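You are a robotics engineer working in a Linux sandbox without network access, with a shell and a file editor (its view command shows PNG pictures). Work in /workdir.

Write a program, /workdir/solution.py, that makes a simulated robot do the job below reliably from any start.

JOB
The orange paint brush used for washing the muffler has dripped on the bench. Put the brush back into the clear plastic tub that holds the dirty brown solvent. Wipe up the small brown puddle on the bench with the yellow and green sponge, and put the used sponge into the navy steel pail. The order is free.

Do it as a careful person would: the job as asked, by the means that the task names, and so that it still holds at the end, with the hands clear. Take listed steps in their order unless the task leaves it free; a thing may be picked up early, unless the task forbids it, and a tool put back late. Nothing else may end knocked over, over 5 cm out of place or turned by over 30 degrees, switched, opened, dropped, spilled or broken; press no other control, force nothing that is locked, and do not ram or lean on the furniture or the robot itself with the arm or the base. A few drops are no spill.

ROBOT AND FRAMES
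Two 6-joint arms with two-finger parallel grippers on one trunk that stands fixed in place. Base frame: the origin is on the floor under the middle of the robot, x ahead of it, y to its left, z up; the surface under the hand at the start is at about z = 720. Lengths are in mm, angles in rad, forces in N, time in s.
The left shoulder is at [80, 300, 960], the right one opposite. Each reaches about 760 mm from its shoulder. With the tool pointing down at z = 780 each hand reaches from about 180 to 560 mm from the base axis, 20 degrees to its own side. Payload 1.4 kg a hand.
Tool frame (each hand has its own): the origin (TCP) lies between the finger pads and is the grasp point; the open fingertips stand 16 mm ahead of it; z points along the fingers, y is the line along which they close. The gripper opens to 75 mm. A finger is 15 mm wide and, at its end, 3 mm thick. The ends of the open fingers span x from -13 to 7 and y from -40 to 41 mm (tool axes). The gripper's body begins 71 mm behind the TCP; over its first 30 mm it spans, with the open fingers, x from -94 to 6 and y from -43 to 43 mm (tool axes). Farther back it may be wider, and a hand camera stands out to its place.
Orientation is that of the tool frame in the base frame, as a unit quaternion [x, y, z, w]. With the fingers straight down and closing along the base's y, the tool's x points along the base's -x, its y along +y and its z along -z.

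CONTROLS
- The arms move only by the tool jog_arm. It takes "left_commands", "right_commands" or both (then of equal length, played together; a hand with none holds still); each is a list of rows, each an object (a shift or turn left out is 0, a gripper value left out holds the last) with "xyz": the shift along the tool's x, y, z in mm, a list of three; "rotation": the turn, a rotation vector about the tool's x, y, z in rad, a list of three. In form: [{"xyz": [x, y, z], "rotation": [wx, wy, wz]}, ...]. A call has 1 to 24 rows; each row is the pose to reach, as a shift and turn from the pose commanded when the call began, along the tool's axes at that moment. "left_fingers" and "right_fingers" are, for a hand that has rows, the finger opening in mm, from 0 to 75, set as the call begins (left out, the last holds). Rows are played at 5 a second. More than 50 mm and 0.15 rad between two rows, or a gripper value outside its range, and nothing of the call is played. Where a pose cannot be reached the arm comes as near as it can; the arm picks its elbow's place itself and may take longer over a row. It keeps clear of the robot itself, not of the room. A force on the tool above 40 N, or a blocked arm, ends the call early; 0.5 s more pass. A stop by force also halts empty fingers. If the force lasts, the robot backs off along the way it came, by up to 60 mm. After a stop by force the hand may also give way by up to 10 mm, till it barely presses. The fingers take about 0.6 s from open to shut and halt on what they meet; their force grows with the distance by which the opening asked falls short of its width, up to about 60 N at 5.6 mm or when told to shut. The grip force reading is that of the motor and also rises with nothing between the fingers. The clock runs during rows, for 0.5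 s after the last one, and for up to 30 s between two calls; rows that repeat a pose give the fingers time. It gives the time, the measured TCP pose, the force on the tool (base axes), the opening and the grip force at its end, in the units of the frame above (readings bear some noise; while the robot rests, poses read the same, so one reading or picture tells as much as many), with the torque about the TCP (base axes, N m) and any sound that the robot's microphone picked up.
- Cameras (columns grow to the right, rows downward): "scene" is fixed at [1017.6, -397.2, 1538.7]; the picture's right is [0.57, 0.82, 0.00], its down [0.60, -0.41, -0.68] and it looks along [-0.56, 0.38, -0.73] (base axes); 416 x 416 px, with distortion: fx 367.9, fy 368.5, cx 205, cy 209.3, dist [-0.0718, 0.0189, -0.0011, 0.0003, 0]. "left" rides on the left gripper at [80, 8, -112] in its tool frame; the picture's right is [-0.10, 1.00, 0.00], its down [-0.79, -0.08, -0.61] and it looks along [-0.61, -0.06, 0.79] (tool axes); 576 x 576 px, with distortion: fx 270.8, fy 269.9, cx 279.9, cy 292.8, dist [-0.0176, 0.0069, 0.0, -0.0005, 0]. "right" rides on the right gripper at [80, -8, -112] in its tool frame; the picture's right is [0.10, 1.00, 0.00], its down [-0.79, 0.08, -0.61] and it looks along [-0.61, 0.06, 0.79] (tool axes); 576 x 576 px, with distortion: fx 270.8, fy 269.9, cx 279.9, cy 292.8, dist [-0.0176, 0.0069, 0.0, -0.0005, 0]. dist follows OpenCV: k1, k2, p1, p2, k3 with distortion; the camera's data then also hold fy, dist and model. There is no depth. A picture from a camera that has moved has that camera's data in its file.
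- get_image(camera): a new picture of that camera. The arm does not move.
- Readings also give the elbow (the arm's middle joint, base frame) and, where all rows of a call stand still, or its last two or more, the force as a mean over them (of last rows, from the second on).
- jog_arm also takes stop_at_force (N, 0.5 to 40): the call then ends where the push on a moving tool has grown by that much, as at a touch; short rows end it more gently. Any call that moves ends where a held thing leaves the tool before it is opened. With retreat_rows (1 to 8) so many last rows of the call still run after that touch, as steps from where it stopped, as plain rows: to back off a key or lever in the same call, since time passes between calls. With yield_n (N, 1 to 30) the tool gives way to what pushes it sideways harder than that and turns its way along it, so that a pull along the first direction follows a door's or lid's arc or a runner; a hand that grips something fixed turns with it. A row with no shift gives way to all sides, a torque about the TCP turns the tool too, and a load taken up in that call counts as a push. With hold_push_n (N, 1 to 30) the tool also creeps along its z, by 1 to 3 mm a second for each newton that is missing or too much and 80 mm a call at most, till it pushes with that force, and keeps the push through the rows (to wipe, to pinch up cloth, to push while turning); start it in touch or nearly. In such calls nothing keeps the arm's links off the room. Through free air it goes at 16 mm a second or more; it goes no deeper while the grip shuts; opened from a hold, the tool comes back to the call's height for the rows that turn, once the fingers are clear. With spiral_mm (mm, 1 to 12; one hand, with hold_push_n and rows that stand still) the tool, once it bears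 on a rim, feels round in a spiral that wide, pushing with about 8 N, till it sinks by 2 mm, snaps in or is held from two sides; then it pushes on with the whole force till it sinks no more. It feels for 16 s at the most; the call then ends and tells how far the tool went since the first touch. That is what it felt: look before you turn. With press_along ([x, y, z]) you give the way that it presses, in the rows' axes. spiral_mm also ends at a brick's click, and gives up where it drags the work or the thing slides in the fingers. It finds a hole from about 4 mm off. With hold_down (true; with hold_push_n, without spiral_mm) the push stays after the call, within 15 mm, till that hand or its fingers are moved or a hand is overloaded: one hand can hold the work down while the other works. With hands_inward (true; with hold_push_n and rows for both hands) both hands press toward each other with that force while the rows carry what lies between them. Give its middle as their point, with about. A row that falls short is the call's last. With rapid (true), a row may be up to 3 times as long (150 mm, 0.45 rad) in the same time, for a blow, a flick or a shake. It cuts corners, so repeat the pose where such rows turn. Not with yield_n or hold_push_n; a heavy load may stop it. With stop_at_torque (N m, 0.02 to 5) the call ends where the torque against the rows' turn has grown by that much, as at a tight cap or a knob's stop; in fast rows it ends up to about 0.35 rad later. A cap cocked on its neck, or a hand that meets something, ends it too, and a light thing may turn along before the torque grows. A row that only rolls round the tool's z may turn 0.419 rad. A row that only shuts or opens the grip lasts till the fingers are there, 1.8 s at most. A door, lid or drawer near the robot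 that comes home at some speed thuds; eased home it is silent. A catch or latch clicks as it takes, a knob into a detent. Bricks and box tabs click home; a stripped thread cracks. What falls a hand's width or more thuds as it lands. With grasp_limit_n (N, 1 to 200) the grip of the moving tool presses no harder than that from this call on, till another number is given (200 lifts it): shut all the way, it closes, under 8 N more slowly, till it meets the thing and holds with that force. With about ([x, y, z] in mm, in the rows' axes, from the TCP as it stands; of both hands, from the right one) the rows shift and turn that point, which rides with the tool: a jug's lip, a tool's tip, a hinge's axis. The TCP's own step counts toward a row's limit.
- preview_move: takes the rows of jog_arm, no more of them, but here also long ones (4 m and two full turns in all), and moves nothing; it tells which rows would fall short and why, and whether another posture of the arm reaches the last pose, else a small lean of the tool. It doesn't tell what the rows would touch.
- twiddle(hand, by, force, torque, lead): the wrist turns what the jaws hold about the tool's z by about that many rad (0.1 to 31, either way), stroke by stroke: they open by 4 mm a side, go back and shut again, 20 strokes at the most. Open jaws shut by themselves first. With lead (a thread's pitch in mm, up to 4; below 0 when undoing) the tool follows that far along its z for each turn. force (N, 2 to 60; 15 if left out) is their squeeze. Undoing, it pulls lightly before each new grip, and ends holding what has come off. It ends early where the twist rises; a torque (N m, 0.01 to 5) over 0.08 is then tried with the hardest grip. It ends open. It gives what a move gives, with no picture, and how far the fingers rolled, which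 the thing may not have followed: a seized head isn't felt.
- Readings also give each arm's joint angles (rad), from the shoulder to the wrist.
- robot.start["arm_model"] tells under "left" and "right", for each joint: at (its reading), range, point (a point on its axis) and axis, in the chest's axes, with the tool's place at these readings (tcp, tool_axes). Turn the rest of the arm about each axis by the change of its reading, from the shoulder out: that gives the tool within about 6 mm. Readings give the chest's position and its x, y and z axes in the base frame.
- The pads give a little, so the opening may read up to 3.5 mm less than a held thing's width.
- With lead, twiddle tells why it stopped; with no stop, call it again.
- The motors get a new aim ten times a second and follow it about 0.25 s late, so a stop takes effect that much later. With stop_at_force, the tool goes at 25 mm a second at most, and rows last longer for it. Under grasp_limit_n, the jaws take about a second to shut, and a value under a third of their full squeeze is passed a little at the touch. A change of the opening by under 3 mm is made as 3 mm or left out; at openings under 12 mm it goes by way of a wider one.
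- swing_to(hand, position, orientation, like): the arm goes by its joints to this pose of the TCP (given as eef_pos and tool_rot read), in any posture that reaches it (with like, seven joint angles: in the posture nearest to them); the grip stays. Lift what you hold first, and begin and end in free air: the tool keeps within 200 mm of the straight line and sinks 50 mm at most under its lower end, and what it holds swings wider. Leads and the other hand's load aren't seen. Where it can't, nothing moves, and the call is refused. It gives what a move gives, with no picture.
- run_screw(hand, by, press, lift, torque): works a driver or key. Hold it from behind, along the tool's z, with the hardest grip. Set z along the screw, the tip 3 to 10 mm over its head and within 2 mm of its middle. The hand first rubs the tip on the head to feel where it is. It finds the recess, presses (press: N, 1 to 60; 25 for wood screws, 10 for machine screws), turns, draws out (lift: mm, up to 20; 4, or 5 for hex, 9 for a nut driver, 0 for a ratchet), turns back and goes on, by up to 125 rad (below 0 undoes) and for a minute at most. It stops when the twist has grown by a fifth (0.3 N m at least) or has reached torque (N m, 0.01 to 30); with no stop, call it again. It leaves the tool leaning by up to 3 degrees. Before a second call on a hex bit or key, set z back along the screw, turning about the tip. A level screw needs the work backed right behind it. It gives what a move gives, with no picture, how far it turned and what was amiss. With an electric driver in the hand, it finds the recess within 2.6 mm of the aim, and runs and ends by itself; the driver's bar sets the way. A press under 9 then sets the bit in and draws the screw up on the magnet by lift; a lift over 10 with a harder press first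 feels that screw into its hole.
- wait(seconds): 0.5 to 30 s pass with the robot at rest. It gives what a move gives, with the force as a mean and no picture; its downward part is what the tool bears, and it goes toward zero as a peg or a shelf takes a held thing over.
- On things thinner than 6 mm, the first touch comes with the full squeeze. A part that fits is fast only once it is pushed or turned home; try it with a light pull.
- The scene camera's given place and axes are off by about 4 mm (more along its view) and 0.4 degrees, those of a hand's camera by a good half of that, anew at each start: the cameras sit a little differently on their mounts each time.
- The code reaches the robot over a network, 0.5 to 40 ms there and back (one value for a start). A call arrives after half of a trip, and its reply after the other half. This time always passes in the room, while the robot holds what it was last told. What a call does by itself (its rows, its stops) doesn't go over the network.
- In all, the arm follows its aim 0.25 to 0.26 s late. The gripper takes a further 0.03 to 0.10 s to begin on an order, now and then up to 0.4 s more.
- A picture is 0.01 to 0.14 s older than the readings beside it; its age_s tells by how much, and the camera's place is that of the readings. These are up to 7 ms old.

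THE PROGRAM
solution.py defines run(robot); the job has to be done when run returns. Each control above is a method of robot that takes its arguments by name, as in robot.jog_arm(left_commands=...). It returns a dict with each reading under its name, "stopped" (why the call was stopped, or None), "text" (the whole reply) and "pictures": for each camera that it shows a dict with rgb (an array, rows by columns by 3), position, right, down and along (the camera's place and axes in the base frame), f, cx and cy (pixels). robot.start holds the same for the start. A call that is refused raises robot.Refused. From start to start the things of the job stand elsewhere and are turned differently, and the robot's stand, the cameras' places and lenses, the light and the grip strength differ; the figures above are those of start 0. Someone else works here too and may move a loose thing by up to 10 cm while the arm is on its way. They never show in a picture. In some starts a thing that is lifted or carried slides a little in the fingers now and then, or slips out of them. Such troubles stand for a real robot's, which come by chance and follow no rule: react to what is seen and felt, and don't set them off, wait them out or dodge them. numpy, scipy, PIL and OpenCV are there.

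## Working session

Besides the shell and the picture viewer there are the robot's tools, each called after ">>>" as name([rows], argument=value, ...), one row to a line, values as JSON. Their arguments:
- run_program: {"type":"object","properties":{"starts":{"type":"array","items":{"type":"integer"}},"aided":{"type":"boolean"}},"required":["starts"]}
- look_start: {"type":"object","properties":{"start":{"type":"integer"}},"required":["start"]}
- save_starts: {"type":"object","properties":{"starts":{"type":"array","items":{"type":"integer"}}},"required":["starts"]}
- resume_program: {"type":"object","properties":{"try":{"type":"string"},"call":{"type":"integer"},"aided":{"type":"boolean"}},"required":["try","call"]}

Start 0 reads:
time: 0.0
left_eef_pos: [397.4, 297.7, 884.5]
left_tool_rot: [0.004, 1.0, -0.003, 0.001]
left_wrist_force: [0.0, -0.7, 0.0]
left_ft_torque: [0.01, -0.01, -0.02]
left_width: 75.0
left_grip_force: 0.1
left_joint angles: [0.005, 0.468, 0.0, 1.628, 1.045, 1.566, -0.003]
left_elbow: [198.8, 298.9, 1196.0]
right_eef_pos: [397.4, -301.4, 884.4]
right_tool_rot: [0.001, 1.0, 0.001, 0.0]
right_wrist_force: [-0.3, -0.2, -0.2]
right_ft_torque: [0.0, 0.01, -0.02]
right_width: 75.0
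right_grip_force: 0.0
right_joint angles: [-0.005, 0.468, 0.0, 1.628, 1.045, 1.569, -0.003]
right_elbow: [199.1, -301.0, 1195.8]
chest position: [0.0, 0.0, 960.0]
chest axes: [[1.0, 0.0, 0.0], [0.0, 1.0, 0.0], [0.0, 0.0, 1.0]]
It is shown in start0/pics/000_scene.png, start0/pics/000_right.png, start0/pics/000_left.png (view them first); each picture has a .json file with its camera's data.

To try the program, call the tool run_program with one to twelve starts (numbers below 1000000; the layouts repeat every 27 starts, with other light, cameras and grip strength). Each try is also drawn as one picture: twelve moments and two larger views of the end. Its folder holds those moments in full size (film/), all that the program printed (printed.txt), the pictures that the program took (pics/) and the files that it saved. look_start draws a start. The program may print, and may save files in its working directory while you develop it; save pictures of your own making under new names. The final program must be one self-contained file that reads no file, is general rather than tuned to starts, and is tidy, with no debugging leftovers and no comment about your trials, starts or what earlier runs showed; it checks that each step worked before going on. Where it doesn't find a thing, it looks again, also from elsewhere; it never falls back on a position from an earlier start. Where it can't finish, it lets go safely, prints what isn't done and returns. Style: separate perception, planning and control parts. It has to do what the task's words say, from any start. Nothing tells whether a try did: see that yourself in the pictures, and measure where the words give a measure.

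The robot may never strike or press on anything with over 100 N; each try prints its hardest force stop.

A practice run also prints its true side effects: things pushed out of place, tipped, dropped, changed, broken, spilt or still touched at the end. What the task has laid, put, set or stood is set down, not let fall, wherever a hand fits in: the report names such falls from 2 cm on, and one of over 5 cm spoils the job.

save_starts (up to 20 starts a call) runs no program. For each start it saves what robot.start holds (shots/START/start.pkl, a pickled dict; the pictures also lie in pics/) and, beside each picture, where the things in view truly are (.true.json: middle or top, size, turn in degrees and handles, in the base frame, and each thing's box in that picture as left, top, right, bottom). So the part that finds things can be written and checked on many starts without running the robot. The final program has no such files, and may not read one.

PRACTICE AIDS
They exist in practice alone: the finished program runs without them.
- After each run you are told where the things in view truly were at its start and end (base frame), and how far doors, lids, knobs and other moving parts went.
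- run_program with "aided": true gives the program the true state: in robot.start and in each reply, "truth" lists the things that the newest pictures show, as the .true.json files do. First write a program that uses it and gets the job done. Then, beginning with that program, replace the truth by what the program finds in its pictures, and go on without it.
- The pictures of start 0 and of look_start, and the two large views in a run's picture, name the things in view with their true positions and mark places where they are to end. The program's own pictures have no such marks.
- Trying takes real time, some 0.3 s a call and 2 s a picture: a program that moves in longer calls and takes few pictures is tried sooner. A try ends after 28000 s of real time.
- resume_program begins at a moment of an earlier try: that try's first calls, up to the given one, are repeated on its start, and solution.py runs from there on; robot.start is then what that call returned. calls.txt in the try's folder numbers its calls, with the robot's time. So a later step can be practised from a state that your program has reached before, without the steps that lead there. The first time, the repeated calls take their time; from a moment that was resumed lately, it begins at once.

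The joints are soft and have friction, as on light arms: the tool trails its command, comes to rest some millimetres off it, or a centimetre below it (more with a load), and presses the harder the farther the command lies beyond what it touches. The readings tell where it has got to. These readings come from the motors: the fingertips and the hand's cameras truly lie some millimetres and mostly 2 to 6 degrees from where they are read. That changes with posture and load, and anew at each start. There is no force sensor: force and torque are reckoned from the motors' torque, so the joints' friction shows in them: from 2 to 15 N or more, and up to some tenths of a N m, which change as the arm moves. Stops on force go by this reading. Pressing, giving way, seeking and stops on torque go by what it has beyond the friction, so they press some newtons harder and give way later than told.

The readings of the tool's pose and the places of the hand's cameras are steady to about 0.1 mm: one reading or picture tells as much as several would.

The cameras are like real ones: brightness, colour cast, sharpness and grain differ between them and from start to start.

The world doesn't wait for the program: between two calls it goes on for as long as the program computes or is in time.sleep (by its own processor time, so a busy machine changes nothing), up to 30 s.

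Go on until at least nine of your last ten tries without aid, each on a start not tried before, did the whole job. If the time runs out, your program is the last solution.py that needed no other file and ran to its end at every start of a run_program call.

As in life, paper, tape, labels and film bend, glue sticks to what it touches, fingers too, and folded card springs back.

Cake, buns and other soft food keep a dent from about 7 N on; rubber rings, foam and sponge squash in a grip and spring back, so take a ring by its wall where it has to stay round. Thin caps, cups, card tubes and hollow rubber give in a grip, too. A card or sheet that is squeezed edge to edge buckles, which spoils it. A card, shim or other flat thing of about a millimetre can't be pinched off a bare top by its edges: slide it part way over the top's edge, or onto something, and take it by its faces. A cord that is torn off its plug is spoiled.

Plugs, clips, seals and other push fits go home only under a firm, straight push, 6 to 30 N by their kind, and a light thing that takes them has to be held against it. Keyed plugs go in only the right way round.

```bash
cd /workdir; ls -laR . | head -60; cat start0/pics/*.json; nproc; free -g; python3 -V; python3 -c "import cv2, scipy, numpy; print(cv2.__version__, scipy.__version__, numpy.__version__)"; pip list 2>/dev/null
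```

```text
.:
total 16
drwxr-xr-x  4 agent agent 4096 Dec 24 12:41 .
drwxr-xr-x 22 root  root  4096 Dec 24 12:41 ..
drwxr-xr-x  2 agent agent 4096 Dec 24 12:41 pics
drwxr-xr-x  3 agent agent 4096 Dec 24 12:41 start0

./pics:
total 8
drwxr-xr-x 2 agent agent 4096 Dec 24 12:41 .
drwxr-xr-x 4 agent agent 4096 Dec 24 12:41 ..

./start0:
total 12
drwxr-xr-x 3 agent agent 4096 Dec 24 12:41 .
drwxr-xr-x 4 agent agent 4096 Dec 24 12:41 ..
drwxr-xr-x 2 agent agent 4096 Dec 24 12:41 pics

./start0/pics:
total 1056
drwxr-xr-x 2 agent agent   4096 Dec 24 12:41 .
drwxr-xr-x 3 agent agent   4096 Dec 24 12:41 ..
-rw-r--r-- 1 agent agent    272 Jan  1  1970 000_left.json
-rw-r--r-- 1 agent agent 345564 Jan  1  1970 000_left.png
-rw-r--r-- 1 agent agent    272 Jan  1  1970 000_right.json
-rw-r--r-- 1 agent agent 463898 Jan  1  1970 000_right.png
-rw-r--r-- 1 agent agent    276 Jan  1  1970 000_scene.json
-rw-r--r-- 1 agent agent 242403 Jan  1  1970 000_scene.png
{"position": [317.3, 306.6, 996.2], "right": [0.105, 0.9944, -0.0066], "down": [0.7851, -0.0789, 0.6143], "along": [0.6104, -0.0697, -0.7891], "f": 270.8, "cx": 279.9, "cy": 292.8, "fy": 269.9, "dist": [-0.0176, 0.0069, 0.0, -0.0005, 0], "model": "radial", "age_s": 0.072}{"position": [317.4, -309.3, 997.2], "right": [-0.0971, 0.9952, 0.0008], "down": [0.7865, 0.0762, 0.6129], "along": [0.6099, 0.0602, -0.7902], "f": 270.8, "cx": 279.9, "cy": 292.8, "fy": 269.9, "dist": [-0.0176, 0.0069, 0.0, -0.0005, 0], "model": "radial", "age_s": 0.099}{"position": [1017.6, -397.2, 1538.7], "right": [0.5652, 0.8249, 0.0], "down": [0.6043, -0.4141, -0.6807], "along": [-0.5615, 0.3848, -0.7325], "f": 367.9, "cx": 205.0, "cy": 209.3, "fy": 368.5, "dist": [-0.0718, 0.0189, -0.0011, 0.0003, 0], "model": "radial", "age_s": 0.095}2
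               total        used        free      shared  buff/cache   available
Mem:               3           0           3           0           0           3
Swap:              0           0           0
Python 3.13.15
4.12.0 1.16.1 2.3.5
```

View /workdir/start0/pics/000_scene.png

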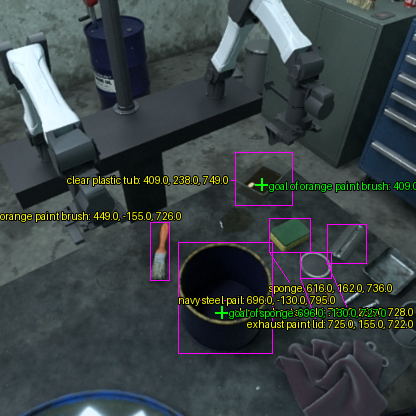

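View /workdir/start0/pics/000_right.png

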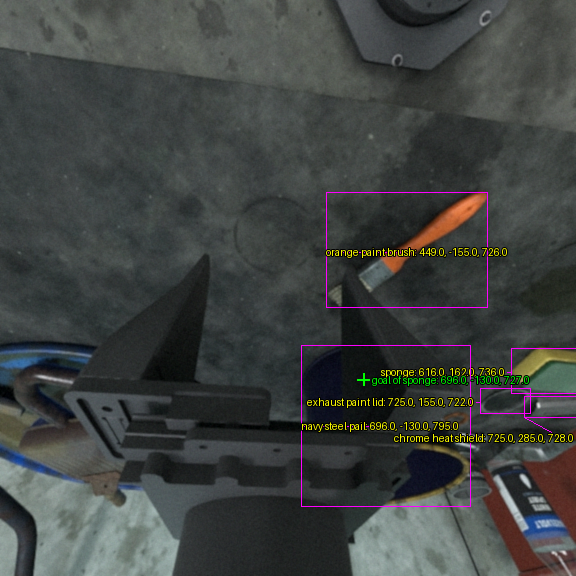

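View /workdir/start0/pics/000_left.png

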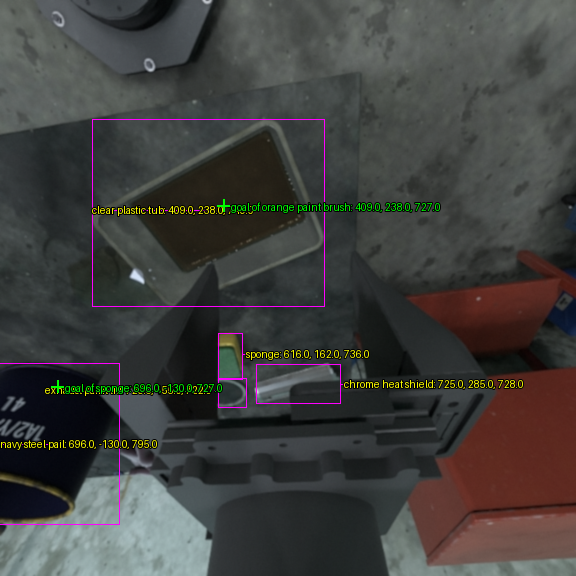

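>>> save_starts(starts=[0,1,2,3,4,5,6,7,8,9,10,11,12,13,14,15,16,17,18,19])

```text
shots/0: start.pkl, pics/000_scene.true.json, pics/000_right.true.json, pics/000_left.true.json
shots/1: start.pkl, pics/000_scene.true.json, pics/000_right.true.json, pics/000_left.true.json
shots/2: start.pkl, pics/000_scene.true.json, pics/000_right.true.json, pics/000_left.true.json
shots/3: start.pkl, pics/000_scene.true.json, pics/000_right.true.json, pics/000_left.true.json
shots/4: start.pkl, pics/000_scene.true.json, pics/000_right.true.json, pics/000_left.true.json
shots/5: start.pkl, pics/000_scene.true.json, pics/000_right.true.json, pics/000_left.true.json
shots/6: start.pkl, pics/000_scene.true.json, pics/000_right.true.json, pics/000_left.true.json
shots/7: start.pkl, pics/000_scene.true.json, pics/000_right.true.json, pics/000_left.true.json
shots/8: start.pkl, pics/000_scene.true.json, pics/000_right.true.json, pics/000_left.true.json
shots/9: start.pkl, pics/000_scene.true.json, pics/000_right.true.json, pics/000_left.true.json
shots/10: start.pkl, pics/000_scene.true.json, pics/000_right.true.json, pics/000_left.true.json
shots/11: start.pkl, pics/000_scene.true.json, pics/000_right.true.json, pics/000_left.true.json
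shots/12: start.pkl, pics/000_scene.true.json, pics/000_right.true.json, pics/000_left.true.json
shots/13: start.pkl, pics/000_scene.true.json, pics/000_right.true.json, pics/000_left.true.json
shots/14: start.pkl, pics/000_scene.true.json, pics/000_right.true.json, pics/000_left.true.json
shots/15: start.pkl, pics/000_scene.true.json, pics/000_right.true.json, pics/000_left.true.json
shots/16: start.pkl, pics/000_scene.true.json, pics/000_right.true.json, pics/000_left.true.json
shots/17: start.pkl, pics/000_scene.true.json, pics/000_right.true.json, pics/000_left.true.json
shots/18: start.pkl, pics/000_scene.true.json, pics/000_right.true.json, pics/000_left.true.json
shots/19: start.pkl, pics/000_scene.true.json, pics/000_right.true.json, pics/000_left.true.json
```

```bash
cd /workdir; ls -R shots/0; for f in shots/0/pics/*.true.json; do echo $f; cat $f; echo; done; python3 -c "
import pickle
d=pickle.load(open('shots/0/start.pkl','rb'))
for k,v in d.items():
    if k=='pictures':
        for c,p in v.items():
            print(c,{kk:(vv if kk!='rgb' else vv.shape) for kk,vv in p.items()})
    else: print(k,repr(v))
"
```

```text
shots/0:
pics
start.pkl

shots/0/pics:
000_left.json
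000_left.png
000_left.true.json
000_right.json
000_right.png
000_right.true.json
000_scene.json
000_scene.png
000_scene.true.json
shots/0/pics/000_left.true.json
{"time_s": 0.0, "things": [{"name": "orange paint brush", "centre": [449.0, -155.0, 726.0], "size": [187.0, 28.0, 12.0], "yaw": -38.0, "tilt": 0, "foot_top_z": [720.0, 733.0]}, {"name": "clear plastic tub", "centre": [409.0, 238.0, 749.0], "size": [106.0, 169.0, 58.0], "yaw": 17.0, "tilt": 0, "foot_top_z": [720.0, 778.0], "box": [92, 119, 324, 306]}, {"name": "sponge", "centre": [616.0, 162.0, 736.0], "corners": [[648.0, 205.0, 737.0], [588.0, 208.0, 723.0], [584.0, 119.0, 723.0], [644.0, 116.0, 723.0]], "top_z": 752.0, "box": [218, 333, 242, 379]}, {"name": "navy steel pail", "centre": [696.0, -130.0, 795.0], "size": [190.0, 190.0, 150.0], "yaw": -110.0, "tilt": 0, "foot_top_z": [720.0, 870.0], "box": [-22, 363, 119, 524]}, {"name": "chrome heat shield", "centre": [725.0, 285.0, 728.0], "size": [147.0, 59.0, 17.0], "yaw": -76.0, "tilt": 0, "foot_top_z": [720.0, 737.0], "box": [256, 364, 340, 403]}, {"name": "exhaust paint lid", "centre": [725.0, 155.0, 722.0], "size": [80.0, 78.0, 5.0], "yaw": -90.0, "tilt": 0, "foot_top_z": [720.0, 725.0], "box": [218, 378, 246, 407]}]}
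shots/0/pics/000_right.true.json
{"time_s": 0.0, "things": [{"name": "orange paint brush", "centre": [449.0, -155.0, 726.0], "size": [187.0, 28.0, 12.0], "yaw": -38.0, "tilt": 0, "foot_top_z": [720.0, 733.0], "box": [326, 192, 487, 307]}, {"name": "clear plastic tub", "centre": [409.0, 238.0, 749.0], "size": [106.0, 169.0, 58.0], "yaw": 17.0, "tilt": 0, "foot_top_z": [720.0, 778.0]}, {"name": "sponge", "centre": [616.0, 162.0, 736.0], "corners": [[648.0, 205.0, 737.0], [588.0, 208.0, 723.0], [584.0, 119.0, 723.0], [644.0, 116.0, 723.0]], "top_z": 752.0, "box": [511, 348, 579, 393]}, {"name": "navy steel pail", "centre": [696.0, -130.0, 795.0], "size": [190.0, 190.0, 150.0], "yaw": -110.0, "tilt": 0, "foot_top_z": [720.0, 870.0], "box": [301, 345, 470, 506]}, {"name": "chrome heat shield", "centre": [725.0, 285.0, 728.0], "size": [147.0, 59.0, 17.0], "yaw": -76.0, "tilt": 0, "foot_top_z": [720.0, 737.0], "box": [524, 396, 579, 417]}, {"name": "exhaust paint lid", "centre": [725.0, 155.0, 722.0], "size": [80.0, 78.0, 5.0], "yaw": -90.0, "tilt": 0, "foot_top_z": [720.0, 725.0], "box": [480, 388, 530, 413]}]}
shots/0/pics/000_scene.true.json
{"time_s": 0.0, "things": [{"name": "orange paint brush", "centre": [449.0, -155.0, 726.0], "size": [187.0, 28.0, 12.0], "yaw": -38.0, "tilt": 0, "foot_top_z": [720.0, 733.0], "box": [150, 222, 169, 280]}, {"name": "clear plastic tub", "centre": [409.0, 238.0, 749.0], "size": [106.0, 169.0, 58.0], "yaw": 17.0, "tilt": 0, "foot_top_z": [720.0, 778.0], "box": [235, 152, 292, 205]}, {"name": "sponge", "centre": [616.0, 162.0, 736.0], "corners": [[648.0, 205.0, 737.0], [588.0, 208.0, 723.0], [584.0, 119.0, 723.0], [644.0, 116.0, 723.0]], "top_z": 752.0, "box": [269, 218, 310, 252]}, {"name": "navy steel pail", "centre": [696.0, -130.0, 795.0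], "size": [190.0, 190.0, 150.0], "yaw": -110.0, "tilt": 0, "foot_top_z": [720.0, 870.0], "box": [178, 242, 272, 353]}, {"name": "chrome heat shield", "centre": [725.0, 285.0, 728.0], "size": [147.0, 59.0, 17.0], "yaw": -76.0, "tilt": 0, "foot_top_z": [720.0, 737.0], "box": [327, 224, 366, 263]}, {"name": "exhaust paint lid", "centre": [725.0, 155.0, 722.0], "size": [80.0, 78.0, 5.0], "yaw": -90.0, "tilt": 0, "foot_top_z": [720.0, 725.0], "box": [300, 252, 331, 278]}]}
stopped None
text 'time: 0.0\nleft_eef_pos: [397.4, 297.7, 884.5]\nleft_tool_rot: [0.004, 1.0, -0.003, 0.001]\nleft_wrist_force: [0.0, -0.7, 0.0]\nleft_ft_torque: [0.01, -0.01, -0.02]\nleft_width: 75.0\nleft_grip_force: 0.1\nleft_joint angles: [0.005, 0.468, 0.0, 1.628, 1.045, 1.566, -0.003]\nleft_elbow: [198.8, 298.9, 1196.0]\nright_eef_pos: [397.4, -301.4, 884.4]\nright_tool_rot: [0.001, 1.0, 0.001, 0.0]\nright_wrist_force: [-0.3, -0.2, -0.2]\nright_ft_torque: [0.0, 0.01, -0.02]\nright_width: 75.0\nright_grip_force: 0.0\nright_joint angles: [-0.005, 0.468, 0.0, 1.628, 1.045, 1.569, -0.003]\nright_elbow: [199.1, -301.0, 1195.8]\nchest position: [0.0, 0.0, 960.0]\nchest axes: [[1.0, 0.0, 0.0], [0.0, 1.0, 0.0], [0.0, 0.0, 1.0]]'
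time 0.0
left_eef_pos [397.4, 297.7, 884.5]
left_tool_rot [0.004, 1.0, -0.003, 0.001]
left_wrist_force [0.0, -0.7, 0.0]
left_ft_torque [0.01, -0.01, -0.02]
left_width 75.0
left_grip_force 0.1
left_joint angles [0.005, 0.468, 0.0, 1.628, 1.045, 1.566, -0.003]
left_elbow [198.8, 298.9, 1196.0]
right_eef_pos [397.4, -301.4, 884.4]
right_tool_rot [0.001, 1.0, 0.001, 0.0]
right_wrist_force [-0.3, -0.2, -0.2]
right_ft_torque [0.0, 0.01, -0.02]
right_width 75.0
right_grip_force 0.0
right_joint angles [-0.005, 0.468, 0.0, 1.628, 1.045, 1.569, -0.003]
right_elbow [199.1, -301.0, 1195.8]
chest position [0.0, 0.0, 960.0]
chest axes [[1.0, 0.0, 0.0], [0.0, 1.0, 0.0], [0.0, 0.0, 1.0]]
scene {'position': array([1017.6, -397.2, 1538.7]), 'right': array([0.5652, 0.8249, 0.    ]), 'down': array([ 0.6043, -0.4141, -0.6807]), 'along': array([-0.5615,  0.3848, -0.7325]), 'f': 367.9, 'cx': 205.0, 'cy': 209.3, 'fy': 368.5, 'dist': array([-0.0718,  0.0189, -0.0011,  0.0003,  0.    ]), 'model': 'radial', 'age_s': 0.095, 'rgb': (416, 416, 3)}
right {'position': array([ 317.4, -309.3,  997.2]), 'right': array([-9.710e-02,  9.952e-01,  8.000e-04]), 'down': array([0.7865, 0.0762, 0.6129]), 'along': array([ 0.6099,  0.0602, -0.7902]), 'f': 270.8, 'cx': 279.9, 'cy': 292.8, 'fy': 269.9, 'dist': array([-0.0176,  0.0069,  0.    , -0.0005,  0.    ]), 'model': 'radial', 'age_s': 0.099, 'rgb': (576, 576, 3)}
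left {'position': array([317.3, 306.6, 996.2]), 'right': array([ 0.105 ,  0.9944, -0.0066]), 'down': array([ 0.7851, -0.0789,  0.6143]), 'along': array([ 0.6104, -0.0697, -0.7891]), 'f': 270.8, 'cx': 279.9, 'cy': 292.8, 'fy': 269.9, 'dist': array([-0.0176,  0.0069,  0.    , -0.0005,  0.    ]), 'model': 'radial', 'age_s': 0.072, 'rgb': (576, 576, 3)}
arm_model {'left': {'at': [0.00454, 0.46722, 0.0, 1.62787, 1.04458, 1.56486, -0.00401], 'range': [[-2.58309, 3.01942], [-1.53589, 2.05949], [0.0, 0.0], [0.03491, 3.05433], [-1.53589, 1.53589], [0.03491, 3.10669], [-2.05949, 2.05949]], 'point': [[60.0, 300.0, -40.9], [80.0, 299.9, 0.0], [80.0, 299.9, 0.0], [198.9, 299.3, 235.7], [441.0, 298.2, 165.0], [480.7, 298.1, 91.1], [441.2, 298.1, 55.7]], 'axis': [[0.0, 0.0, -1.0], [0.0045, 1.0, 0.0], [0.0, 0.0, 0.0], [0.0045, 1.0, 0.0], [0.0045, 1.0, 0.0], [1.0, -0.0045, 0.0018], [-0.0018, 0.006, 1.0]], 'slides': [False, False, False, False, False, False, False], 'tcp': [397.5, 297.7, -75.4], 'tool_axes': [[-1.0, 0.0086, -0.0019], [0.0086, 0.9999, -0.006], [0.0018, -0.006, -1.0]]}, 'right': {'at': [-0.00454, 0.4681, 0.0, 1.62787, 1.04475, 1.56888, -0.00349], 'range': [[-2.58309, 3.01942], [-1.53589, 2.05949], [0.0, 0.0], [0.03491, 3.05433], [-1.53589, 1.53589], [0.03491, 3.10669], [-2.05949, 2.05949]], 'point': [[60.0, -300.0, -40.9], [80.0, -300.1, 0.0], [80.0, -300.1, 0.0], [199.1, -300.6, 235.6], [441.2, -301.7, 164.7], [480.7, -301.9, 90.7], [441.3, -301.7, 55.4]], 'axis': [[0.0, 0.0, 1.0], [0.0046, 1.0, 0.0], [0.0, 0.0, 0.0], [0.0046, 1.0, 0.0], [0.0046, 1.0, 0.0], [-1.0, 0.0046, -0.0008], [0.0008, 0.002, -1.0]], 'slides': [False, False, False, False, False, False, False], 'tcp': [397.4, -301.4, -75.7], 'tool_axes': [[-1.0, 0.0011, -0.0008], [0.0011, 1.0, 0.002], [0.0008, 0.002, -1.0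]]}}
```

>>> save_starts(starts=[20,21,22,23,24,25,26,27,28,29,30,31,32,33,34,35,36,37,38,39])

```text
shots/20: start.pkl, pics/000_scene.true.json, pics/000_right.true.json, pics/000_left.true.json
shots/21: start.pkl, pics/000_scene.true.json, pics/000_right.true.json, pics/000_left.true.json
shots/22: start.pkl, pics/000_scene.true.json, pics/000_right.true.json, pics/000_left.true.json
shots/23: start.pkl, pics/000_scene.true.json, pics/000_right.true.json, pics/000_left.true.json
shots/24: start.pkl, pics/000_scene.true.json, pics/000_right.true.json, pics/000_left.true.json
shots/25: start.pkl, pics/000_scene.true.json, pics/000_right.true.json, pics/000_left.true.json
shots/26: start.pkl, pics/000_scene.true.json, pics/000_right.true.json, pics/000_left.true.json
shots/27: start.pkl, pics/000_scene.true.json, pics/000_right.true.json, pics/000_left.true.json
shots/28: start.pkl, pics/000_scene.true.json, pics/000_right.true.json, pics/000_left.true.json
shots/29: start.pkl, pics/000_scene.true.json, pics/000_right.true.json, pics/000_left.true.json
shots/30: start.pkl, pics/000_scene.true.json, pics/000_right.true.json, pics/000_left.true.json
shots/31: start.pkl, pics/000_scene.true.json, pics/000_right.true.json, pics/000_left.true.json
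shots/32: start.pkl, pics/000_scene.true.json, pics/000_right.true.json, pics/000_left.true.json
shots/33: start.pkl, pics/000_scene.true.json, pics/000_right.true.json, pics/000_left.true.json
shots/34: start.pkl, pics/000_scene.true.json, pics/000_right.true.json, pics/000_left.true.json
shots/35: start.pkl, pics/000_scene.true.json, pics/000_right.true.json, pics/000_left.true.json
shots/36: start.pkl, pics/000_scene.true.json, pics/000_right.true.json, pics/000_left.true.json
shots/37: start.pkl, pics/000_scene.true.json, pics/000_right.true.json, pics/000_left.true.json
shots/38: start.pkl, pics/000_scene.true.json, pics/000_right.true.json, pics/000_left.true.json
shots/39: start.pkl, pics/000_scene.true.json, pics/000_right.true.json, pics/000_left.true.json
```

```bash
cd /workdir; cat > tabl.py <<'E'
import json,pickle,glob,os
for s in range(40):
    p=f'shots/{s}/pics/000_scene.true.json'
    if not os.path.exists(p): continue
    t=json.load(open(p))['things']
    d=pickle.load(open(f'shots/{s}/start.pkl','rb'))
    print('==',s,'cam',d['pictures']['scene']['position'],d['pictures']['scene']['f'],d['pictures']['scene']['rgb'].shape,d['pictures']['left']['f'],'L',d['left_eef_pos'],'chest',d['chest position'])
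    for x in t:
        print('   ',x['name'],x['centre'],x.get('size'),x.get('yaw'),x.get('foot_top_z'),x.get('corners',''),x.get('top_z',''))
E
python3 tabl.py | head -200
```

```text
== 0 cam [1017.6 -397.2 1538.7] 367.9 (416, 416, 3) 270.8 L [397.4, 297.7, 884.5] chest [0.0, 0.0, 960.0]
    orange paint brush [449.0, -155.0, 726.0] [187.0, 28.0, 12.0] -38.0 [720.0, 733.0]  
    clear plastic tub [409.0, 238.0, 749.0] [106.0, 169.0, 58.0] 17.0 [720.0, 778.0]  
    sponge [616.0, 162.0, 736.0] None None None [[648.0, 205.0, 737.0], [588.0, 208.0, 723.0], [584.0, 119.0, 723.0], [644.0, 116.0, 723.0]] 752.0
    navy steel pail [696.0, -130.0, 795.0] [190.0, 190.0, 150.0] -110.0 [720.0, 870.0]  
    chrome heat shield [725.0, 285.0, 728.0] [147.0, 59.0, 17.0] -76.0 [720.0, 737.0]  
    exhaust paint lid [725.0, 155.0, 722.0] [80.0, 78.0, 5.0] -90.0 [720.0, 725.0]  
== 1 cam [1208.5   -3.8 1392.5] 412.0 (416, 416, 3) 270.8 L [399.4, 303.0, 885.5] chest [0.0, -0.0, 960.0]
    orange paint brush [363.0, -188.0, 726.0] [187.0, 28.0, 12.0] 158.0 [720.0, 733.0]  
    clear plastic tub [406.0, 250.0, 749.0] [106.0, 169.0, 58.0] -82.0 [720.0, 778.0]  
    sponge [578.0, 42.0, 736.0] None None None [[608.0, -3.0, 723.0], [608.0, 87.0, 723.0], [548.0, 87.0, 723.0], [548.0, -3.0, 737.0]] 752.0
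    navy steel pail [609.0, -158.0, 795.0] [190.0, 190.0, 150.0] 126.0 [720.0, 870.0]  
    chrome heat shield [675.0, 235.0, 728.0] [147.0, 59.0, 17.0] -76.0 [720.0, 737.0]  
    exhaust paint lid [675.0, 105.0, 722.0] [80.0, 78.0, 5.0] -90.0 [720.0, 725.0]  
    steel parts tray [810.0, 245.0, 734.0] [130.0, 100.0, 28.0] -88.0 [720.0, 748.0]  
== 2 cam [1131.7 -342.4 1389.5] 451.0 (416, 416, 3) 270.8 L [396.8, 299.7, 884.7] chest [-0.1, -0.1, 960.0]
    orange paint brush [411.0, -172.0, 726.0] [187.0, 28.0, 12.0] -146.0 [720.0, 733.0]  
    clear plastic tub [526.0, 257.0, 749.0] [106.0, 169.0, 58.0] 26.0 [720.0, 778.0]  
    sponge [654.0, -6.0, 736.0] None None None [[708.0, -8.0, 723.0], [635.0, 44.0, 723.0], [600.0, -4.0, 723.0], [673.0, -56.0, 737.0]] 752.0
    navy steel pail [627.0, -194.0, 795.0] [190.0, 190.0, 150.0] -4.0 [720.0, 870.0]  
    chrome heat shield [725.0, 235.0, 728.0] [147.0, 59.0, 17.0] -76.0 [720.0, 737.0]  
    exhaust paint lid [725.0, 105.0, 722.0] [80.0, 78.0, 5.0] -90.0 [720.0, 725.0]  
== 3 cam [1400.9  244.9 1774.9] 517.9 (416, 416, 3) 270.8 L [397.7, 299.5, 885.3] chest [0.1, 0.1, 959.8]
    orange paint brush [471.0, -221.0, 726.0] [187.0, 28.0, 12.0] -15.0 [720.0, 733.0]  
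    clear plastic tub [529.0, 255.0, 749.0] [106.0, 169.0, 58.0] 58.0 [720.0, 778.0]  
    sponge [657.0, 58.0, 736.0] None None None [[706.0, 36.0, 723.0], [696.0, 95.0, 723.0], [608.0, 81.0, 737.0], [618.0, 21.0, 723.0]] 752.0
    navy steel pail [746.0, -108.0, 795.0] [190.0, 190.0, 150.0] -172.0 [720.0, 870.0]  
    chrome heat shield [775.0, 235.0, 728.0] [147.0, 59.0, 17.0] -76.0 [720.0, 737.0]  
== 4 cam [1046.8 -317.2 1620.4] 361.6 (416, 416, 3) 270.8 L [397.8, 298.8, 885.0] chest [0.1, 0.1, 960.1]
    orange paint brush [463.0, -213.0, 726.0] [187.0, 28.0, 12.0] 127.0 [720.0, 733.0]  
    clear plastic tub [511.0, 185.0, 749.0] [106.0, 169.0, 58.0] 110.0 [720.0, 778.0]  
    sponge [685.0, 56.0, 736.0] None None None [[729.0, 25.0, 723.0], [697.0, 108.0, 723.0], [641.0, 87.0, 723.0], [673.0, 4.0, 749.0]] 752.0
    navy steel pail [785.0, -157.0, 795.0] [190.0, 190.0, 150.0] 175.0 [720.0, 870.0]  
    chrome heat shield [775.0, 235.0, 728.0] [147.0, 59.0, 17.0] -76.0 [720.0, 737.0]  
== 5 cam [1052.9 -116.6 1599.6] 414.6 (416, 416, 3) 270.8 L [399.3, 298.6, 893.9] chest [-0.1, 0.1, 959.9]
    orange paint brush [425.0, -291.0, 726.0] [187.0, 28.0, 12.0] 167.0 [720.0, 733.0]  
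    clear plastic tub [389.0, 253.0, 749.0] [106.0, 169.0, 58.0] 134.0 [720.0, 778.0]  
    sponge [612.0, 57.0, 736.0] None None None [[662.0, 37.0, 723.0], [611.0, 111.0, 723.0], [562.0, 77.0, 723.0], [612.0, 3.0, 737.0]] 752.0
    navy steel pail [642.0, -186.0, 795.0] [190.0, 190.0, 150.0] -98.0 [720.0, 870.0]  
    chrome heat shield [725.0, 235.0, 728.0] [147.0, 59.0, 17.0] -76.0 [720.0, 737.0]  
    exhaust paint lid [725.0, 105.0, 722.0] [80.0, 78.0, 5.0] -90.0 [720.0, 725.0]  
== 6 cam [1165.2  -26.  1491.8] 462.1 (416, 416, 3) 270.8 L [397.2, 299.7, 885.3] chest [-0.0, 0.0, 960.0]
    orange paint brush [386.0, -253.0, 726.0] [187.0, 28.0, 12.0] 46.0 [720.0, 733.0]  
    clear plastic tub [450.0, 240.0, 749.0] [106.0, 169.0, 58.0] 33.0 [720.0, 778.0]  
    sponge [608.0, 155.0, 736.0] None None None [[649.0, 190.0, 723.0], [591.0, 206.0, 737.0], [567.0, 120.0, 749.0], [625.0, 104.0, 723.0]] 752.0
    navy steel pail [685.0, -108.0, 795.0] [190.0, 190.0, 150.0] -159.0 [720.0, 870.0]  
    chrome heat shield [725.0, 235.0, 728.0] [147.0, 59.0, 17.0] -76.0 [720.0, 737.0]  
    exhaust paint lid [725.0, 105.0, 722.0] [80.0, 78.0, 5.0] -90.0 [720.0, 725.0]  
== 7 cam [ 967.3  541.3 1513.4] 403.1 (416, 416, 3) 270.8 L [396.6, 300.9, 885.0] chest [-0.1, -0.1, 960.0]
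    orange paint brush [386.0, -115.0, 726.0] [187.0, 28.0, 12.0] 1.0 [720.0, 733.0]  
    clear plastic tub [462.0, 259.0, 749.0] [106.0, 169.0, 58.0] -14.0 [720.0, 778.0]  
    sponge [576.0, 59.0, 736.0] None None None [[622.0, 87.0, 723.0], [533.0, 91.0, 723.0], [530.0, 31.0, 723.0], [619.0, 27.0, 737.0]] 752.0
    navy steel pail [632.0, -188.0, 795.0] [190.0, 190.0, 150.0] 51.0 [720.0, 870.0]  
    chrome heat shield [675.0, 235.0, 728.0] [147.0, 59.0, 17.0] -76.0 [720.0, 737.0]  
    exhaust paint lid [675.0, 105.0, 722.0] [80.0, 78.0, 5.0] -90.0 [720.0, 725.0]  
    steel parts tray [810.0, 245.0, 734.0] [130.0, 100.0, 28.0] -88.0 [720.0, 748.0]  
== 8 cam [ 844.2  457.  1564.7] 420.3 (416, 416, 3) 270.8 L [394.2, 299.4, 890.0] chest [-0.0, -0.1, 960.0]
    orange paint brush [390.0, -185.0, 726.0] [187.0, 28.0, 12.0] 122.0 [720.0, 733.0]  
    clear plastic tub [414.0, 203.0, 749.0] [106.0, 169.0, 58.0] -144.0 [720.0, 778.0]  
    sponge [591.0, 74.0, 736.0] None None None [[628.0, 113.0, 749.0], [569.0, 123.0, 723.0], [554.0, 35.0, 723.0], [613.0, 25.0, 737.0]] 752.0
    navy steel pail [588.0, -176.0, 795.0] [190.0, 190.0, 150.0] 77.0 [720.0, 870.0]  
    chrome heat shield [725.0, 235.0, 728.0] [147.0, 59.0, 17.0] -76.0 [720.0, 737.0]  
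    exhaust paint lid [725.0, 105.0, 722.0] [80.0, 78.0, 5.0] -90.0 [720.0, 725.0]  
== 9 cam [ 919.9  222.3 1621.7] 354.8 (416, 416, 3) 270.8 L [397.6, 300.8, 885.4] chest [0.1, 0.1, 959.9]
    orange paint brush [371.0, -296.0, 726.0] [187.0, 28.0, 12.0] 116.0 [720.0, 733.0]  
    clear plastic tub [406.0, 208.0, 749.0] [106.0, 169.0, 58.0] 22.0 [720.0, 778.0]  
    sponge [614.0, 64.0, 736.0] None None None [[668.0, 65.0, 723.0], [634.0, 114.0, 723.0], [560.0, 64.0, 737.0], [594.0, 14.0, 723.0]] 752.0
    navy steel pail [590.0, -191.0, 795.0] [190.0, 190.0, 150.0] 63.0 [720.0, 870.0]  
    chrome heat shield [725.0, 235.0, 728.0] [147.0, 59.0, 17.0] -76.0 [720.0, 737.0]  
    exhaust paint lid [725.0, 105.0, 722.0] [80.0, 78.0, 5.0] -90.0 [720.0, 725.0]  
== 10 cam [ 856.   597.1 1501.1] 411.1 (416, 416, 3) 270.8 L [397.4, 299.8, 885.6] chest [0.0, -0.0, 960.1]
    orange paint brush [471.0, -209.0, 726.0] [187.0, 28.0, 12.0] -19.0 [720.0, 733.0]  
    clear plastic tub [487.0, 195.0, 749.0] [106.0, 169.0, 58.0] 14.0 [720.0, 778.0]  
    sponge [669.0, 197.0, 736.0] None None None [[707.0, 236.0, 723.0], [648.0, 246.0, 737.0], [631.0, 158.0, 749.0], [690.0, 148.0, 737.0]] 752.0
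    navy steel pail [740.0, -135.0, 795.0] [190.0, 190.0, 150.0] 163.0 [720.0, 870.0]  
    chrome heat shield [775.0, 235.0, 728.0] [147.0, 59.0, 17.0] -76.0 [720.0, 737.0]  
== 11 cam [1099.    20.9 1410.5] 444.5 (416, 416, 3) 270.8 L [398.0, 302.9, 885.3] chest [0.0, 0.1, 960.1]
    orange paint brush [338.0, -131.0, 726.0] [187.0, 28.0, 12.0] 66.0 [720.0, 733.0]  
    clear plastic tub [414.0, 176.0, 749.0] [106.0, 169.0, 58.0] 113.0 [720.0, 778.0]  
    sponge [587.0, 83.0, 736.0] None None None [[631.0, 52.0, 723.0], [632.0, 112.0, 737.0], [543.0, 114.0, 749.0], [542.0, 54.0, 737.0]] 752.0
    navy steel pail [534.0, -155.0, 795.0] [190.0, 190.0, 150.0] -108.0 [720.0, 870.0]  
    chrome heat shield [675.0, 235.0, 728.0] [147.0, 59.0, 17.0] -76.0 [720.0, 737.0]  
    exhaust paint lid [675.0, 105.0, 722.0] [80.0, 78.0, 5.0] -90.0 [720.0, 725.0]  
    steel parts tray [810.0, 245.0, 734.0] [130.0, 100.0, 28.0] -88.0 [720.0, 748.0]  
== 12 cam [1070.4   26.4 1579.6] 421.4 (416, 416, 3) 270.8 L [393.2, 300.7, 889.7] chest [0.0, -0.1, 960.0]
    orange paint brush [422.0, -129.0, 726.0] [187.0, 28.0, 12.0] -107.0 [720.0, 733.0]  
    clear plastic tub [392.0, 266.0, 749.0] [106.0, 169.0, 58.0] -17.0 [720.0, 778.0]  
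    sponge [525.0, 222.0, 736.0] None None None [[565.0, 186.0, 737.0], [543.0, 273.0, 723.0], [485.0, 258.0, 737.0], [507.0, 171.0, 749.0]] 752.0
    navy steel pail [688.0, -73.0, 795.0] [190.0, 190.0, 150.0] -8.0 [720.0, 870.0]  
    chrome heat shield [725.0, 285.0, 728.0] [147.0, 59.0, 17.0] -76.0 [720.0, 737.0]  
    exhaust paint lid [725.0, 155.0, 722.0] [80.0, 78.0, 5.0] -90.0 [720.0, 725.0]  
== 13 cam [1039.9  -32.8 1652. ] 442.9 (416, 416, 3) 270.8 L [398.8, 296.7, 885.6] chest [0.2, 0.1, 960.0]
    orange paint brush [427.0, -370.0, 726.0] [187.0, 28.0, 12.0] 125.0 [720.0, 733.0]  
    clear plastic tub [482.0, 181.0, 749.0] [106.0, 169.0, 58.0] -19.0 [720.0, 778.0]  
    sponge [620.0, 121.0, 736.0] None None None [[664.0, 90.0, 723.0], [632.0, 173.0, 723.0], [576.0, 152.0, 723.0], [608.0, 69.0, 749.0]] 752.0
    navy steel pail [662.0, -205.0, 795.0] [190.0, 190.0, 150.0] -20.0 [720.0, 870.0]  
    chrome heat shield [725.0, 185.0, 728.0] [147.0, 59.0, 17.0] -76.0 [720.0, 737.0]  
    exhaust paint lid [725.0, 55.0, 722.0] [80.0, 78.0, 5.0] -90.0 [720.0, 725.0]  
== 14 cam [ 884.1  299.7 1650.4] 376.6 (416, 416, 3) 270.8 L [395.0, 299.4, 889.2] chest [0.0, 0.1, 960.2]
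    orange paint brush [411.0, -120.0, 726.0] [187.0, 28.0, 12.0] 163.0 [720.0, 733.0]  
    clear plastic tub [535.0, 270.0, 749.0] [106.0, 169.0, 58.0] -99.0 [720.0, 778.0]  
    sponge [635.0, 114.0, 736.0] None None None [[679.0, 145.0, 749.0], [624.0, 167.0, 723.0], [591.0, 83.0, 723.0], [646.0, 61.0, 737.0]] 752.0
    navy steel pail [661.0, -108.0, 795.0] [190.0, 190.0, 150.0] 76.0 [720.0, 870.0]  
    chrome heat shield [725.0, 285.0, 728.0] [147.0, 59.0, 17.0] -76.0 [720.0, 737.0]  
    exhaust paint lid [725.0, 155.0, 722.0] [80.0, 78.0, 5.0] -90.0 [720.0, 725.0]  
== 15 cam [1064.9 -713.4 1459.1] 403.8 (416, 416, 3) 270.8 L [397.9, 297.4, 885.3] chest [0.0, 0.0, 959.8]
    orange paint brush [472.0, -306.0, 726.0] [187.0, 28.0, 12.0] 148.0 [720.0, 733.0]  
    clear plastic tub [475.0, 232.0, 749.0] [106.0, 169.0, 58.0] 143.0 [720.0, 778.0]  
    sponge [623.0, 127.0, 736.0] None None None [[657.0, 85.0, 737.0], [649.0, 174.0, 749.0], [589.0, 169.0, 737.0], [597.0, 80.0, 723.0]] 752.0
    navy steel pail [729.0, -107.0, 795.0] [190.0, 190.0, 150.0] 29.0 [720.0, 870.0]  
    chrome heat shield [775.0, 235.0, 728.0] [147.0, 59.0, 17.0] -76.0 [720.0, 737.0]  
== 16 cam [1003.5  -38.6 1547. ] 455.2 (416, 416, 3) 270.8 L [398.3, 302.6, 884.7] chest [0.3, -0.0, 959.9]
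    orange paint brush [305.0, -137.0, 726.0] [187.0, 28.0, 12.0] -91.0 [720.0, 733.0]  
    clear plastic tub [353.0, 209.0, 749.0] [106.0, 169.0, 58.0] 116.0 [720.0, 778.0]  
    sponge [546.0, 131.0, 736.0] None None None [[600.0, 136.0, 723.0], [520.0, 178.0, 723.0], [492.0, 126.0, 737.0], [572.0, 84.0, 749.0]] 752.0
    navy steel pail [544.0, -184.0, 795.0] [190.0, 190.0, 150.0] -173.0 [720.0, 870.0]  
    chrome heat shield [675.0, 235.0, 728.0] [147.0, 59.0, 17.0] -76.0 [720.0, 737.0]  
    exhaust paint lid [675.0, 105.0, 722.0] [80.0, 78.0, 5.0] -90.0 [720.0, 725.0]  
    steel parts tray [810.0, 245.0, 734.0] [130.0, 100.0, 28.0] -88.0 [720.0, 748.0]  
== 17 cam [ 991.   242.6 1616.2] 384.8 (416, 416, 3) 270.8 L [397.4, 298.8, 885.3] chest [-0.0, 0.1, 960.0]
    orange paint brush [540.0, -145.0, 726.0] [187.0, 28.0, 12.0] 82.0 [720.0, 733.0]  
    clear plastic tub [386.0, 206.0, 749.0] [106.0, 169.0, 58.0] 85.0 [720.0, 778.0]  
    sponge [582.0, 138.0, 736.0] None None None [[623.0, 173.0, 749.0], [565.0, 189.0, 723.0], [541.0, 103.0, 723.0], [599.0, 87.0, 737.0]] 752.0
    navy steel pail [699.0, -118.0, 795.0] [190.0, 190.0, 150.0] -101.0 [720.0, 870.0]  
    chrome heat shield [725.0, 235.0, 728.0] [147.0, 59.0, 17.0] -76.0 [720.0, 737.0]  
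    exhaust paint lid [725.0, 105.0, 722.0] [80.0, 78.0, 5.0] -90.0 [720.0, 725.0]  
== 18 cam [1145.3  915.1 2166.3] 517.9 (416, 416, 3) 270.8 L [397.1, 297.2, 885.1] chest [-0.2, -0.1, 960.0]
    orange paint brush [395.0, -214.0, 726.0] [187.0, 28.0, 12.0] -47.0 [720.0, 733.0]  
    clear plastic tub [400.0, 287.0, 749.0] [106.0, 169.0, 58.0] 139.0 [720.0, 778.0]  
    sponge [578.0, 111.0, 736.0] None None None [[624.0, 82.0, 723.0], [587.0, 164.0, 749.0], [532.0, 140.0, 723.0], [569.0, 58.0, 723.0]] 752.0
    navy steel pail [672.0, -157.0, 795.0] [190.0, 190.0, 150.0] 90.0 [720.0, 870.0]  
    chrome heat shield [675.0, 285.0, 728.0] [147.0, 59.0, 17.0] -76.0 [720.0, 737.0]  
    exhaust paint lid [675.0, 155.0, 722.0] [80.0, 78.0, 5.0] -90.0 [720.0, 725.0]  
    copper exhaust gasket [750.0, 100.0, 722.0] [50.0, 50.0, 4.0] -90.0 [720.0, 724.0]  
    steel parts tray [810.0, 295.0, 734.0] [130.0, 100.0, 28.0] -88.0 [720.0, 748.0]  
== 19 cam [1102.9 -472.1 1925. ] 495.7 (416, 416, 3) 270.8 L [397.6, 300.2, 885.5] chest [0.1, 0.1, 960.1]
    orange paint brush [392.0, -150.0, 726.0] [187.0, 28.0, 12.0] 37.0 [720.0, 733.0]  
    clear plastic tub [428.0, 193.0, 749.0] [106.0, 169.0, 58.0] 84.0 [720.0, 778.0]  
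    sponge [627.0, 71.0, 736.0] None None None [[681.0, 66.0, 723.0], [611.0, 122.0, 737.0], [573.0, 76.0, 723.0], [643.0, 20.0, 723.0]] 752.0
    navy steel pail [653.0, -173.0, 795.0] [190.0, 190.0, 150.0] 61.0 [720.0, 870.0]  
    chrome heat shield [725.0, 235.0, 728.0] [147.0, 59.0, 17.0] -76.0 [720.0, 737.0]  
    exhaust paint lid [725.0, 105.0, 722.0] [80.0, 78.0, 5.0] -90.0 [720.0, 725.0]  
== 20 cam [1083.9 -302.5 1601.5] 373.3 (416, 416, 3) 270.8 L [395.5, 299.7, 885.2] chest [-0.0, 0.0, 960.0]
    orange paint brush [377.0, -312.0, 726.0] [187.0, 28.0, 12.0] 104.0 [720.0, 733.0]  
    clear plastic tub [396.0, 187.0, 749.0] [106.0, 169.0, 58.0] -31.0 [720.0, 778.0]  
    sponge [591.0, 80.0, 736.0] None None None [[643.0, 66.0, 723.0], [584.0, 133.0, 749.0], [539.0, 94.0, 723.0], [598.0, 27.0, 723.0]] 752.0
    navy steel pail [686.0, -225.0, 795.0] [190.0, 190.0, 150.0] -124.0 [720.0, 870.0]  
    chrome heat shield [725.0, 185.0, 728.0] [147.0, 59.0, 17.0] -76.0 [720.0, 737.0]  
    exhaust paint lid [725.0, 55.0, 722.0] [80.0, 78.0, 5.0] -90.0 [720.0, 725.0]  
== 21 cam [ 945.3  558.3 1526.4] 417.1 (416, 416, 3) 270.8 L [396.8, 301.6, 884.8] chest [-0.2, -0.1, 960.0]
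    orange paint brush [489.0, -264.0, 726.0] [187.0, 28.0, 12.0] -137.0 [720.0, 733.0]  
    clear plastic tub [514.0, 218.0, 749.0] [106.0, 169.0, 58.0] 71.0 [720.0, 778.0]  
    sponge [625.0, 4.0, 736.0] None None None [[664.0, 41.0, 749.0], [606.0, 54.0, 737.0], [586.0, -33.0, 723.0], [644.0, -46.0, 737.0]] 752.0
    navy steel pail [716.0, -202.0, 795.0] [190.0, 190.0, 150.0] -129.0 [720.0, 870.0]  
    chrome heat shield [725.0, 185.0, 728.0] [147.0, 59.0, 17.0] -76.0 [720.0, 737.0]  
    exhaust paint lid [725.0, 55.0, 722.0] [80.0, 78.0, 5.0] -90.0 [720.0, 725.0]  
== 22 cam [1041.7 -457.6 1396.8] 426.7 (416, 416, 3) 270.8 L [397.2, 302.9, 884.7] chest [0.0, 0.1, 960.0]
    orange paint brush [373.0, -66.0, 726.0] [187.0, 28.0, 12.0] -109.0 [720.0, 733.0]  
    clear plastic tub [450.0, 243.0, 749.0] [106.0, 169.0, 58.0] 166.0 [720.0, 778.0]  
    sponge [618.0, 262.0, 736.0] None None None [[664.0, 291.0, 723.0], [574.0, 293.0, 723.0], [572.0, 233.0, 723.0], [662.0, 231.0, 737.0]] 752.0
    navy steel pail [674.0, -144.0, 795.0] [190.0, 190.0, 150.0] -2.0 [720.0, 870.0]  
    chrome heat shield [725.0, 285.0, 728.0] [147.0, 59.0, 17.0] -76.0 [720.0, 737.0]  
    exhaust paint lid [725.0, 155.0, 722.0] [80.0, 78.0, 5.0] -90.0 [720.0, 725.0]  
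== 23 cam [ 944.9 -504.8 1652.4] 337.4 (416, 416, 3) 270.8 L [397.7, 297.8, 884.8] chest [0.1, -0.0, 959.9]
    orange paint brush [471.0, -197.0, 726.0] [187.0, 28.0, 12.0] 57.0 [720.0, 733.0]  
    clear plastic tub [482.0, 211.0, 749.0] [106.0, 169.0, 58.0] -65.0 [720.0, 778.0]  
    sponge [679.0, 8.0, 736.0] None None None [[716.0, -31.0, 723.0], [701.0, 57.0, 737.0], [642.0, 47.0, 723.0], [657.0, -41.0, 723.0]] 752.0
    navy steel pail [766.0, -256.0, 795.0] [190.0, 190.0, 150.0] -80.0 [720.0, 870.0]  
    chrome heat shield [775.0, 185.0, 728.0] [147.0, 59.0, 17.0] -76.0 [720.0, 737.0]  
== 24 cam [1170.8 -696.5 1737.6] 517.9 (416, 416, 3) 270.8 L [393.6, 300.5, 890.7] chest [0.1, 0.0, 960.1]
    orange paint brush [281.0, -92.0, 726.0] [187.0, 28.0, 12.0] -91.0 [720.0, 733.0]  
    clear plastic tub [345.0, 199.0, 749.0] [106.0, 169.0, 58.0] -123.0 [720.0, 778.0]  
    sponge [547.0, 123.0, 736.0] None None None [[599.0, 138.0, 723.0], [552.0, 177.0, 737.0], [495.0, 108.0, 749.0], [541.0, 69.0, 723.0]] 752.0
    navy steel pail [649.0, -183.0, 795.0] [190.0, 190.0, 150.0] 153.0 [720.0, 870.0]  
    chrome heat shield [675.0, 185.0, 728.0] [147.0, 59.0, 17.0] -76.0 [720.0, 737.0]  
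    exhaust paint lid [675.0, 55.0, 722.0] [80.0, 78.0, 5.0] -90.0 [720.0, 725.0]  
== 25 cam [ 857.6 -468.7 1551.2] 385.9 (416, 416, 3) 270.8 L [398.3, 301.0, 884.6] chest [0.1, 0.1, 959.8]
    orange paint brush [401.0, -32.0, 726.0] [187.0, 28.0, 12.0] -87.0 [720.0, 733.0]  
    clear plastic tub [520.0, 303.0, 749.0] [106.0, 169.0, 58.0] -31.0 [720.0, 778.0]  
    sponge [621.0, 123.0, 736.0] None None None [[675.0, 122.0, 723.0], [602.0, 173.0, 723.0], [567.0, 124.0, 723.0], [640.0, 73.0, 737.0]] 752.0
    navy steel pail [631.0, -118.0, 795.0] [190.0, 190.0, 150.0] -155.0 [720.0, 870.0]  
    chrome heat shield [725.0, 285.0, 728.0] [147.0, 59.0, 17.0] -76.0 [720.0, 737.0]  
    exhaust paint lid [725.0, 155.0, 722.0] [80.0, 78.0, 5.0] -90.0 [720.0, 725.0]  
== 26 cam [1115.1  333.8 1473.1] 354.6 (416, 416, 3) 270.8 L [397.5, 300.4, 885.3] chest [0.0, 0.1, 960.2]
    orange paint brush [378.0, -260.0, 726.0] [187.0, 28.0, 12.0] 117.0 [720.0, 733.0]  
    clear plastic tub [403.0, 261.0, 749.0] [106.0, 169.0, 58.0] 67.0 [720.0, 778.0]  
    sponge [611.0, 215.0, 736.0] None None None [[649.0, 177.0, 737.0], [631.0, 265.0, 749.0], [573.0, 253.0, 723.0], [591.0, 165.0, 723.0]] 752.0
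    navy steel pail [705.0, -123.0, 795.0] [190.0, 190.0, 150.0] -107.0 [720.0, 870.0]  
    chrome heat shield [725.0, 235.0, 728.0] [147.0, 59.0, 17.0] -76.0 [720.0, 737.0]  
    exhaust paint lid [725.0, 105.0, 722.0] [80.0, 78.0, 5.0] -90.0 [720.0, 725.0]  
== 27 cam [ 972.3 -473.9 1517.9] 377.6 (416, 416, 3) 270.8 L [397.6, 301.4, 884.8] chest [0.0, 0.2, 959.9]
    orange paint brush [449.0, -155.0, 726.0] [187.0, 28.0, 12.0] -38.0 [720.0, 733.0]  
    clear plastic tub [409.0, 238.0, 749.0] [106.0, 169.0, 58.0] 17.0 [720.0, 778.0]  
    sponge [616.0, 162.0, 736.0] None None None [[648.0, 205.0, 737.0], [588.0, 208.0, 723.0], [584.0, 119.0, 723.0], [644.0, 116.0, 723.0]] 752.0
    navy steel pail [696.0, -130.0, 795.0] [190.0, 190.0, 150.0] -110.0 [720.0, 870.0]  
    chrome heat shield [725.0, 285.0, 728.0] [147.0, 59.0, 17.0] -76.0 [720.0, 737.0]  
    exhaust paint lid [725.0, 155.0, 722.0] [80.0, 78.0, 5.0] -90.0 [720.0, 725.0]  
== 28 cam [1124.  -296.7 1428.4] 435.0 (416, 416, 3) 270.8 L [399.7, 299.5, 885.5] chest [-0.2, 0.0, 960.0]
    orange paint brush [363.0, -188.0, 726.0] [187.0, 28.0, 12.0] 158.0 [720.0, 733.0]  
    clear plastic tub [406.0, 250.0, 749.0] [106.0, 169.0, 58.0] -82.0 [720.0, 778.0]  Exception ignored on flushing sys.stdout:
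BrokenPipeError: [Errno 32] Broken pipe
```

```bash
cd /workdir; cat > mont.py <<'E'
import sys,pickle,numpy as np,cv2
def mont(imgs,cols,out):
    h=max(i.shape[0] for i in imgs); w=max(i.shape[1] for i in imgs)
    rows=(len(imgs)+cols-1)//cols
    M=np.zeros((rows*h,cols*w,3),np.uint8)
    for k,i in enumerate(imgs):
        M[(k//cols)*h:(k//cols)*h+i.shape[0],(k%cols)*w:(k%cols)*w+i.shape[1]]=i
    cv2.imwrite(out,M[...,::-1])
if __name__=='__main__':
    cam=sys.argv[1]; ss=eval(sys.argv[2]); cols=int(sys.argv[3])
    ims=[]
    for s in ss:
        d=pickle.load(open(f'shots/{s}/start.pkl','rb'))
        im=d['pictures'][cam]['rgb'].copy()
        cv2.putText(im,str(s),(5,20),0,0.7,(255,255,0),2)
        ims.append(im)
    mont(ims,cols,sys.argv[4])
E
mkdir -p v; python3 mont.py scene "range(12)" 4 v/a.png; python3 mont.py scene "range(12,24)" 4 v/b.png
```

```text
(no output)
```

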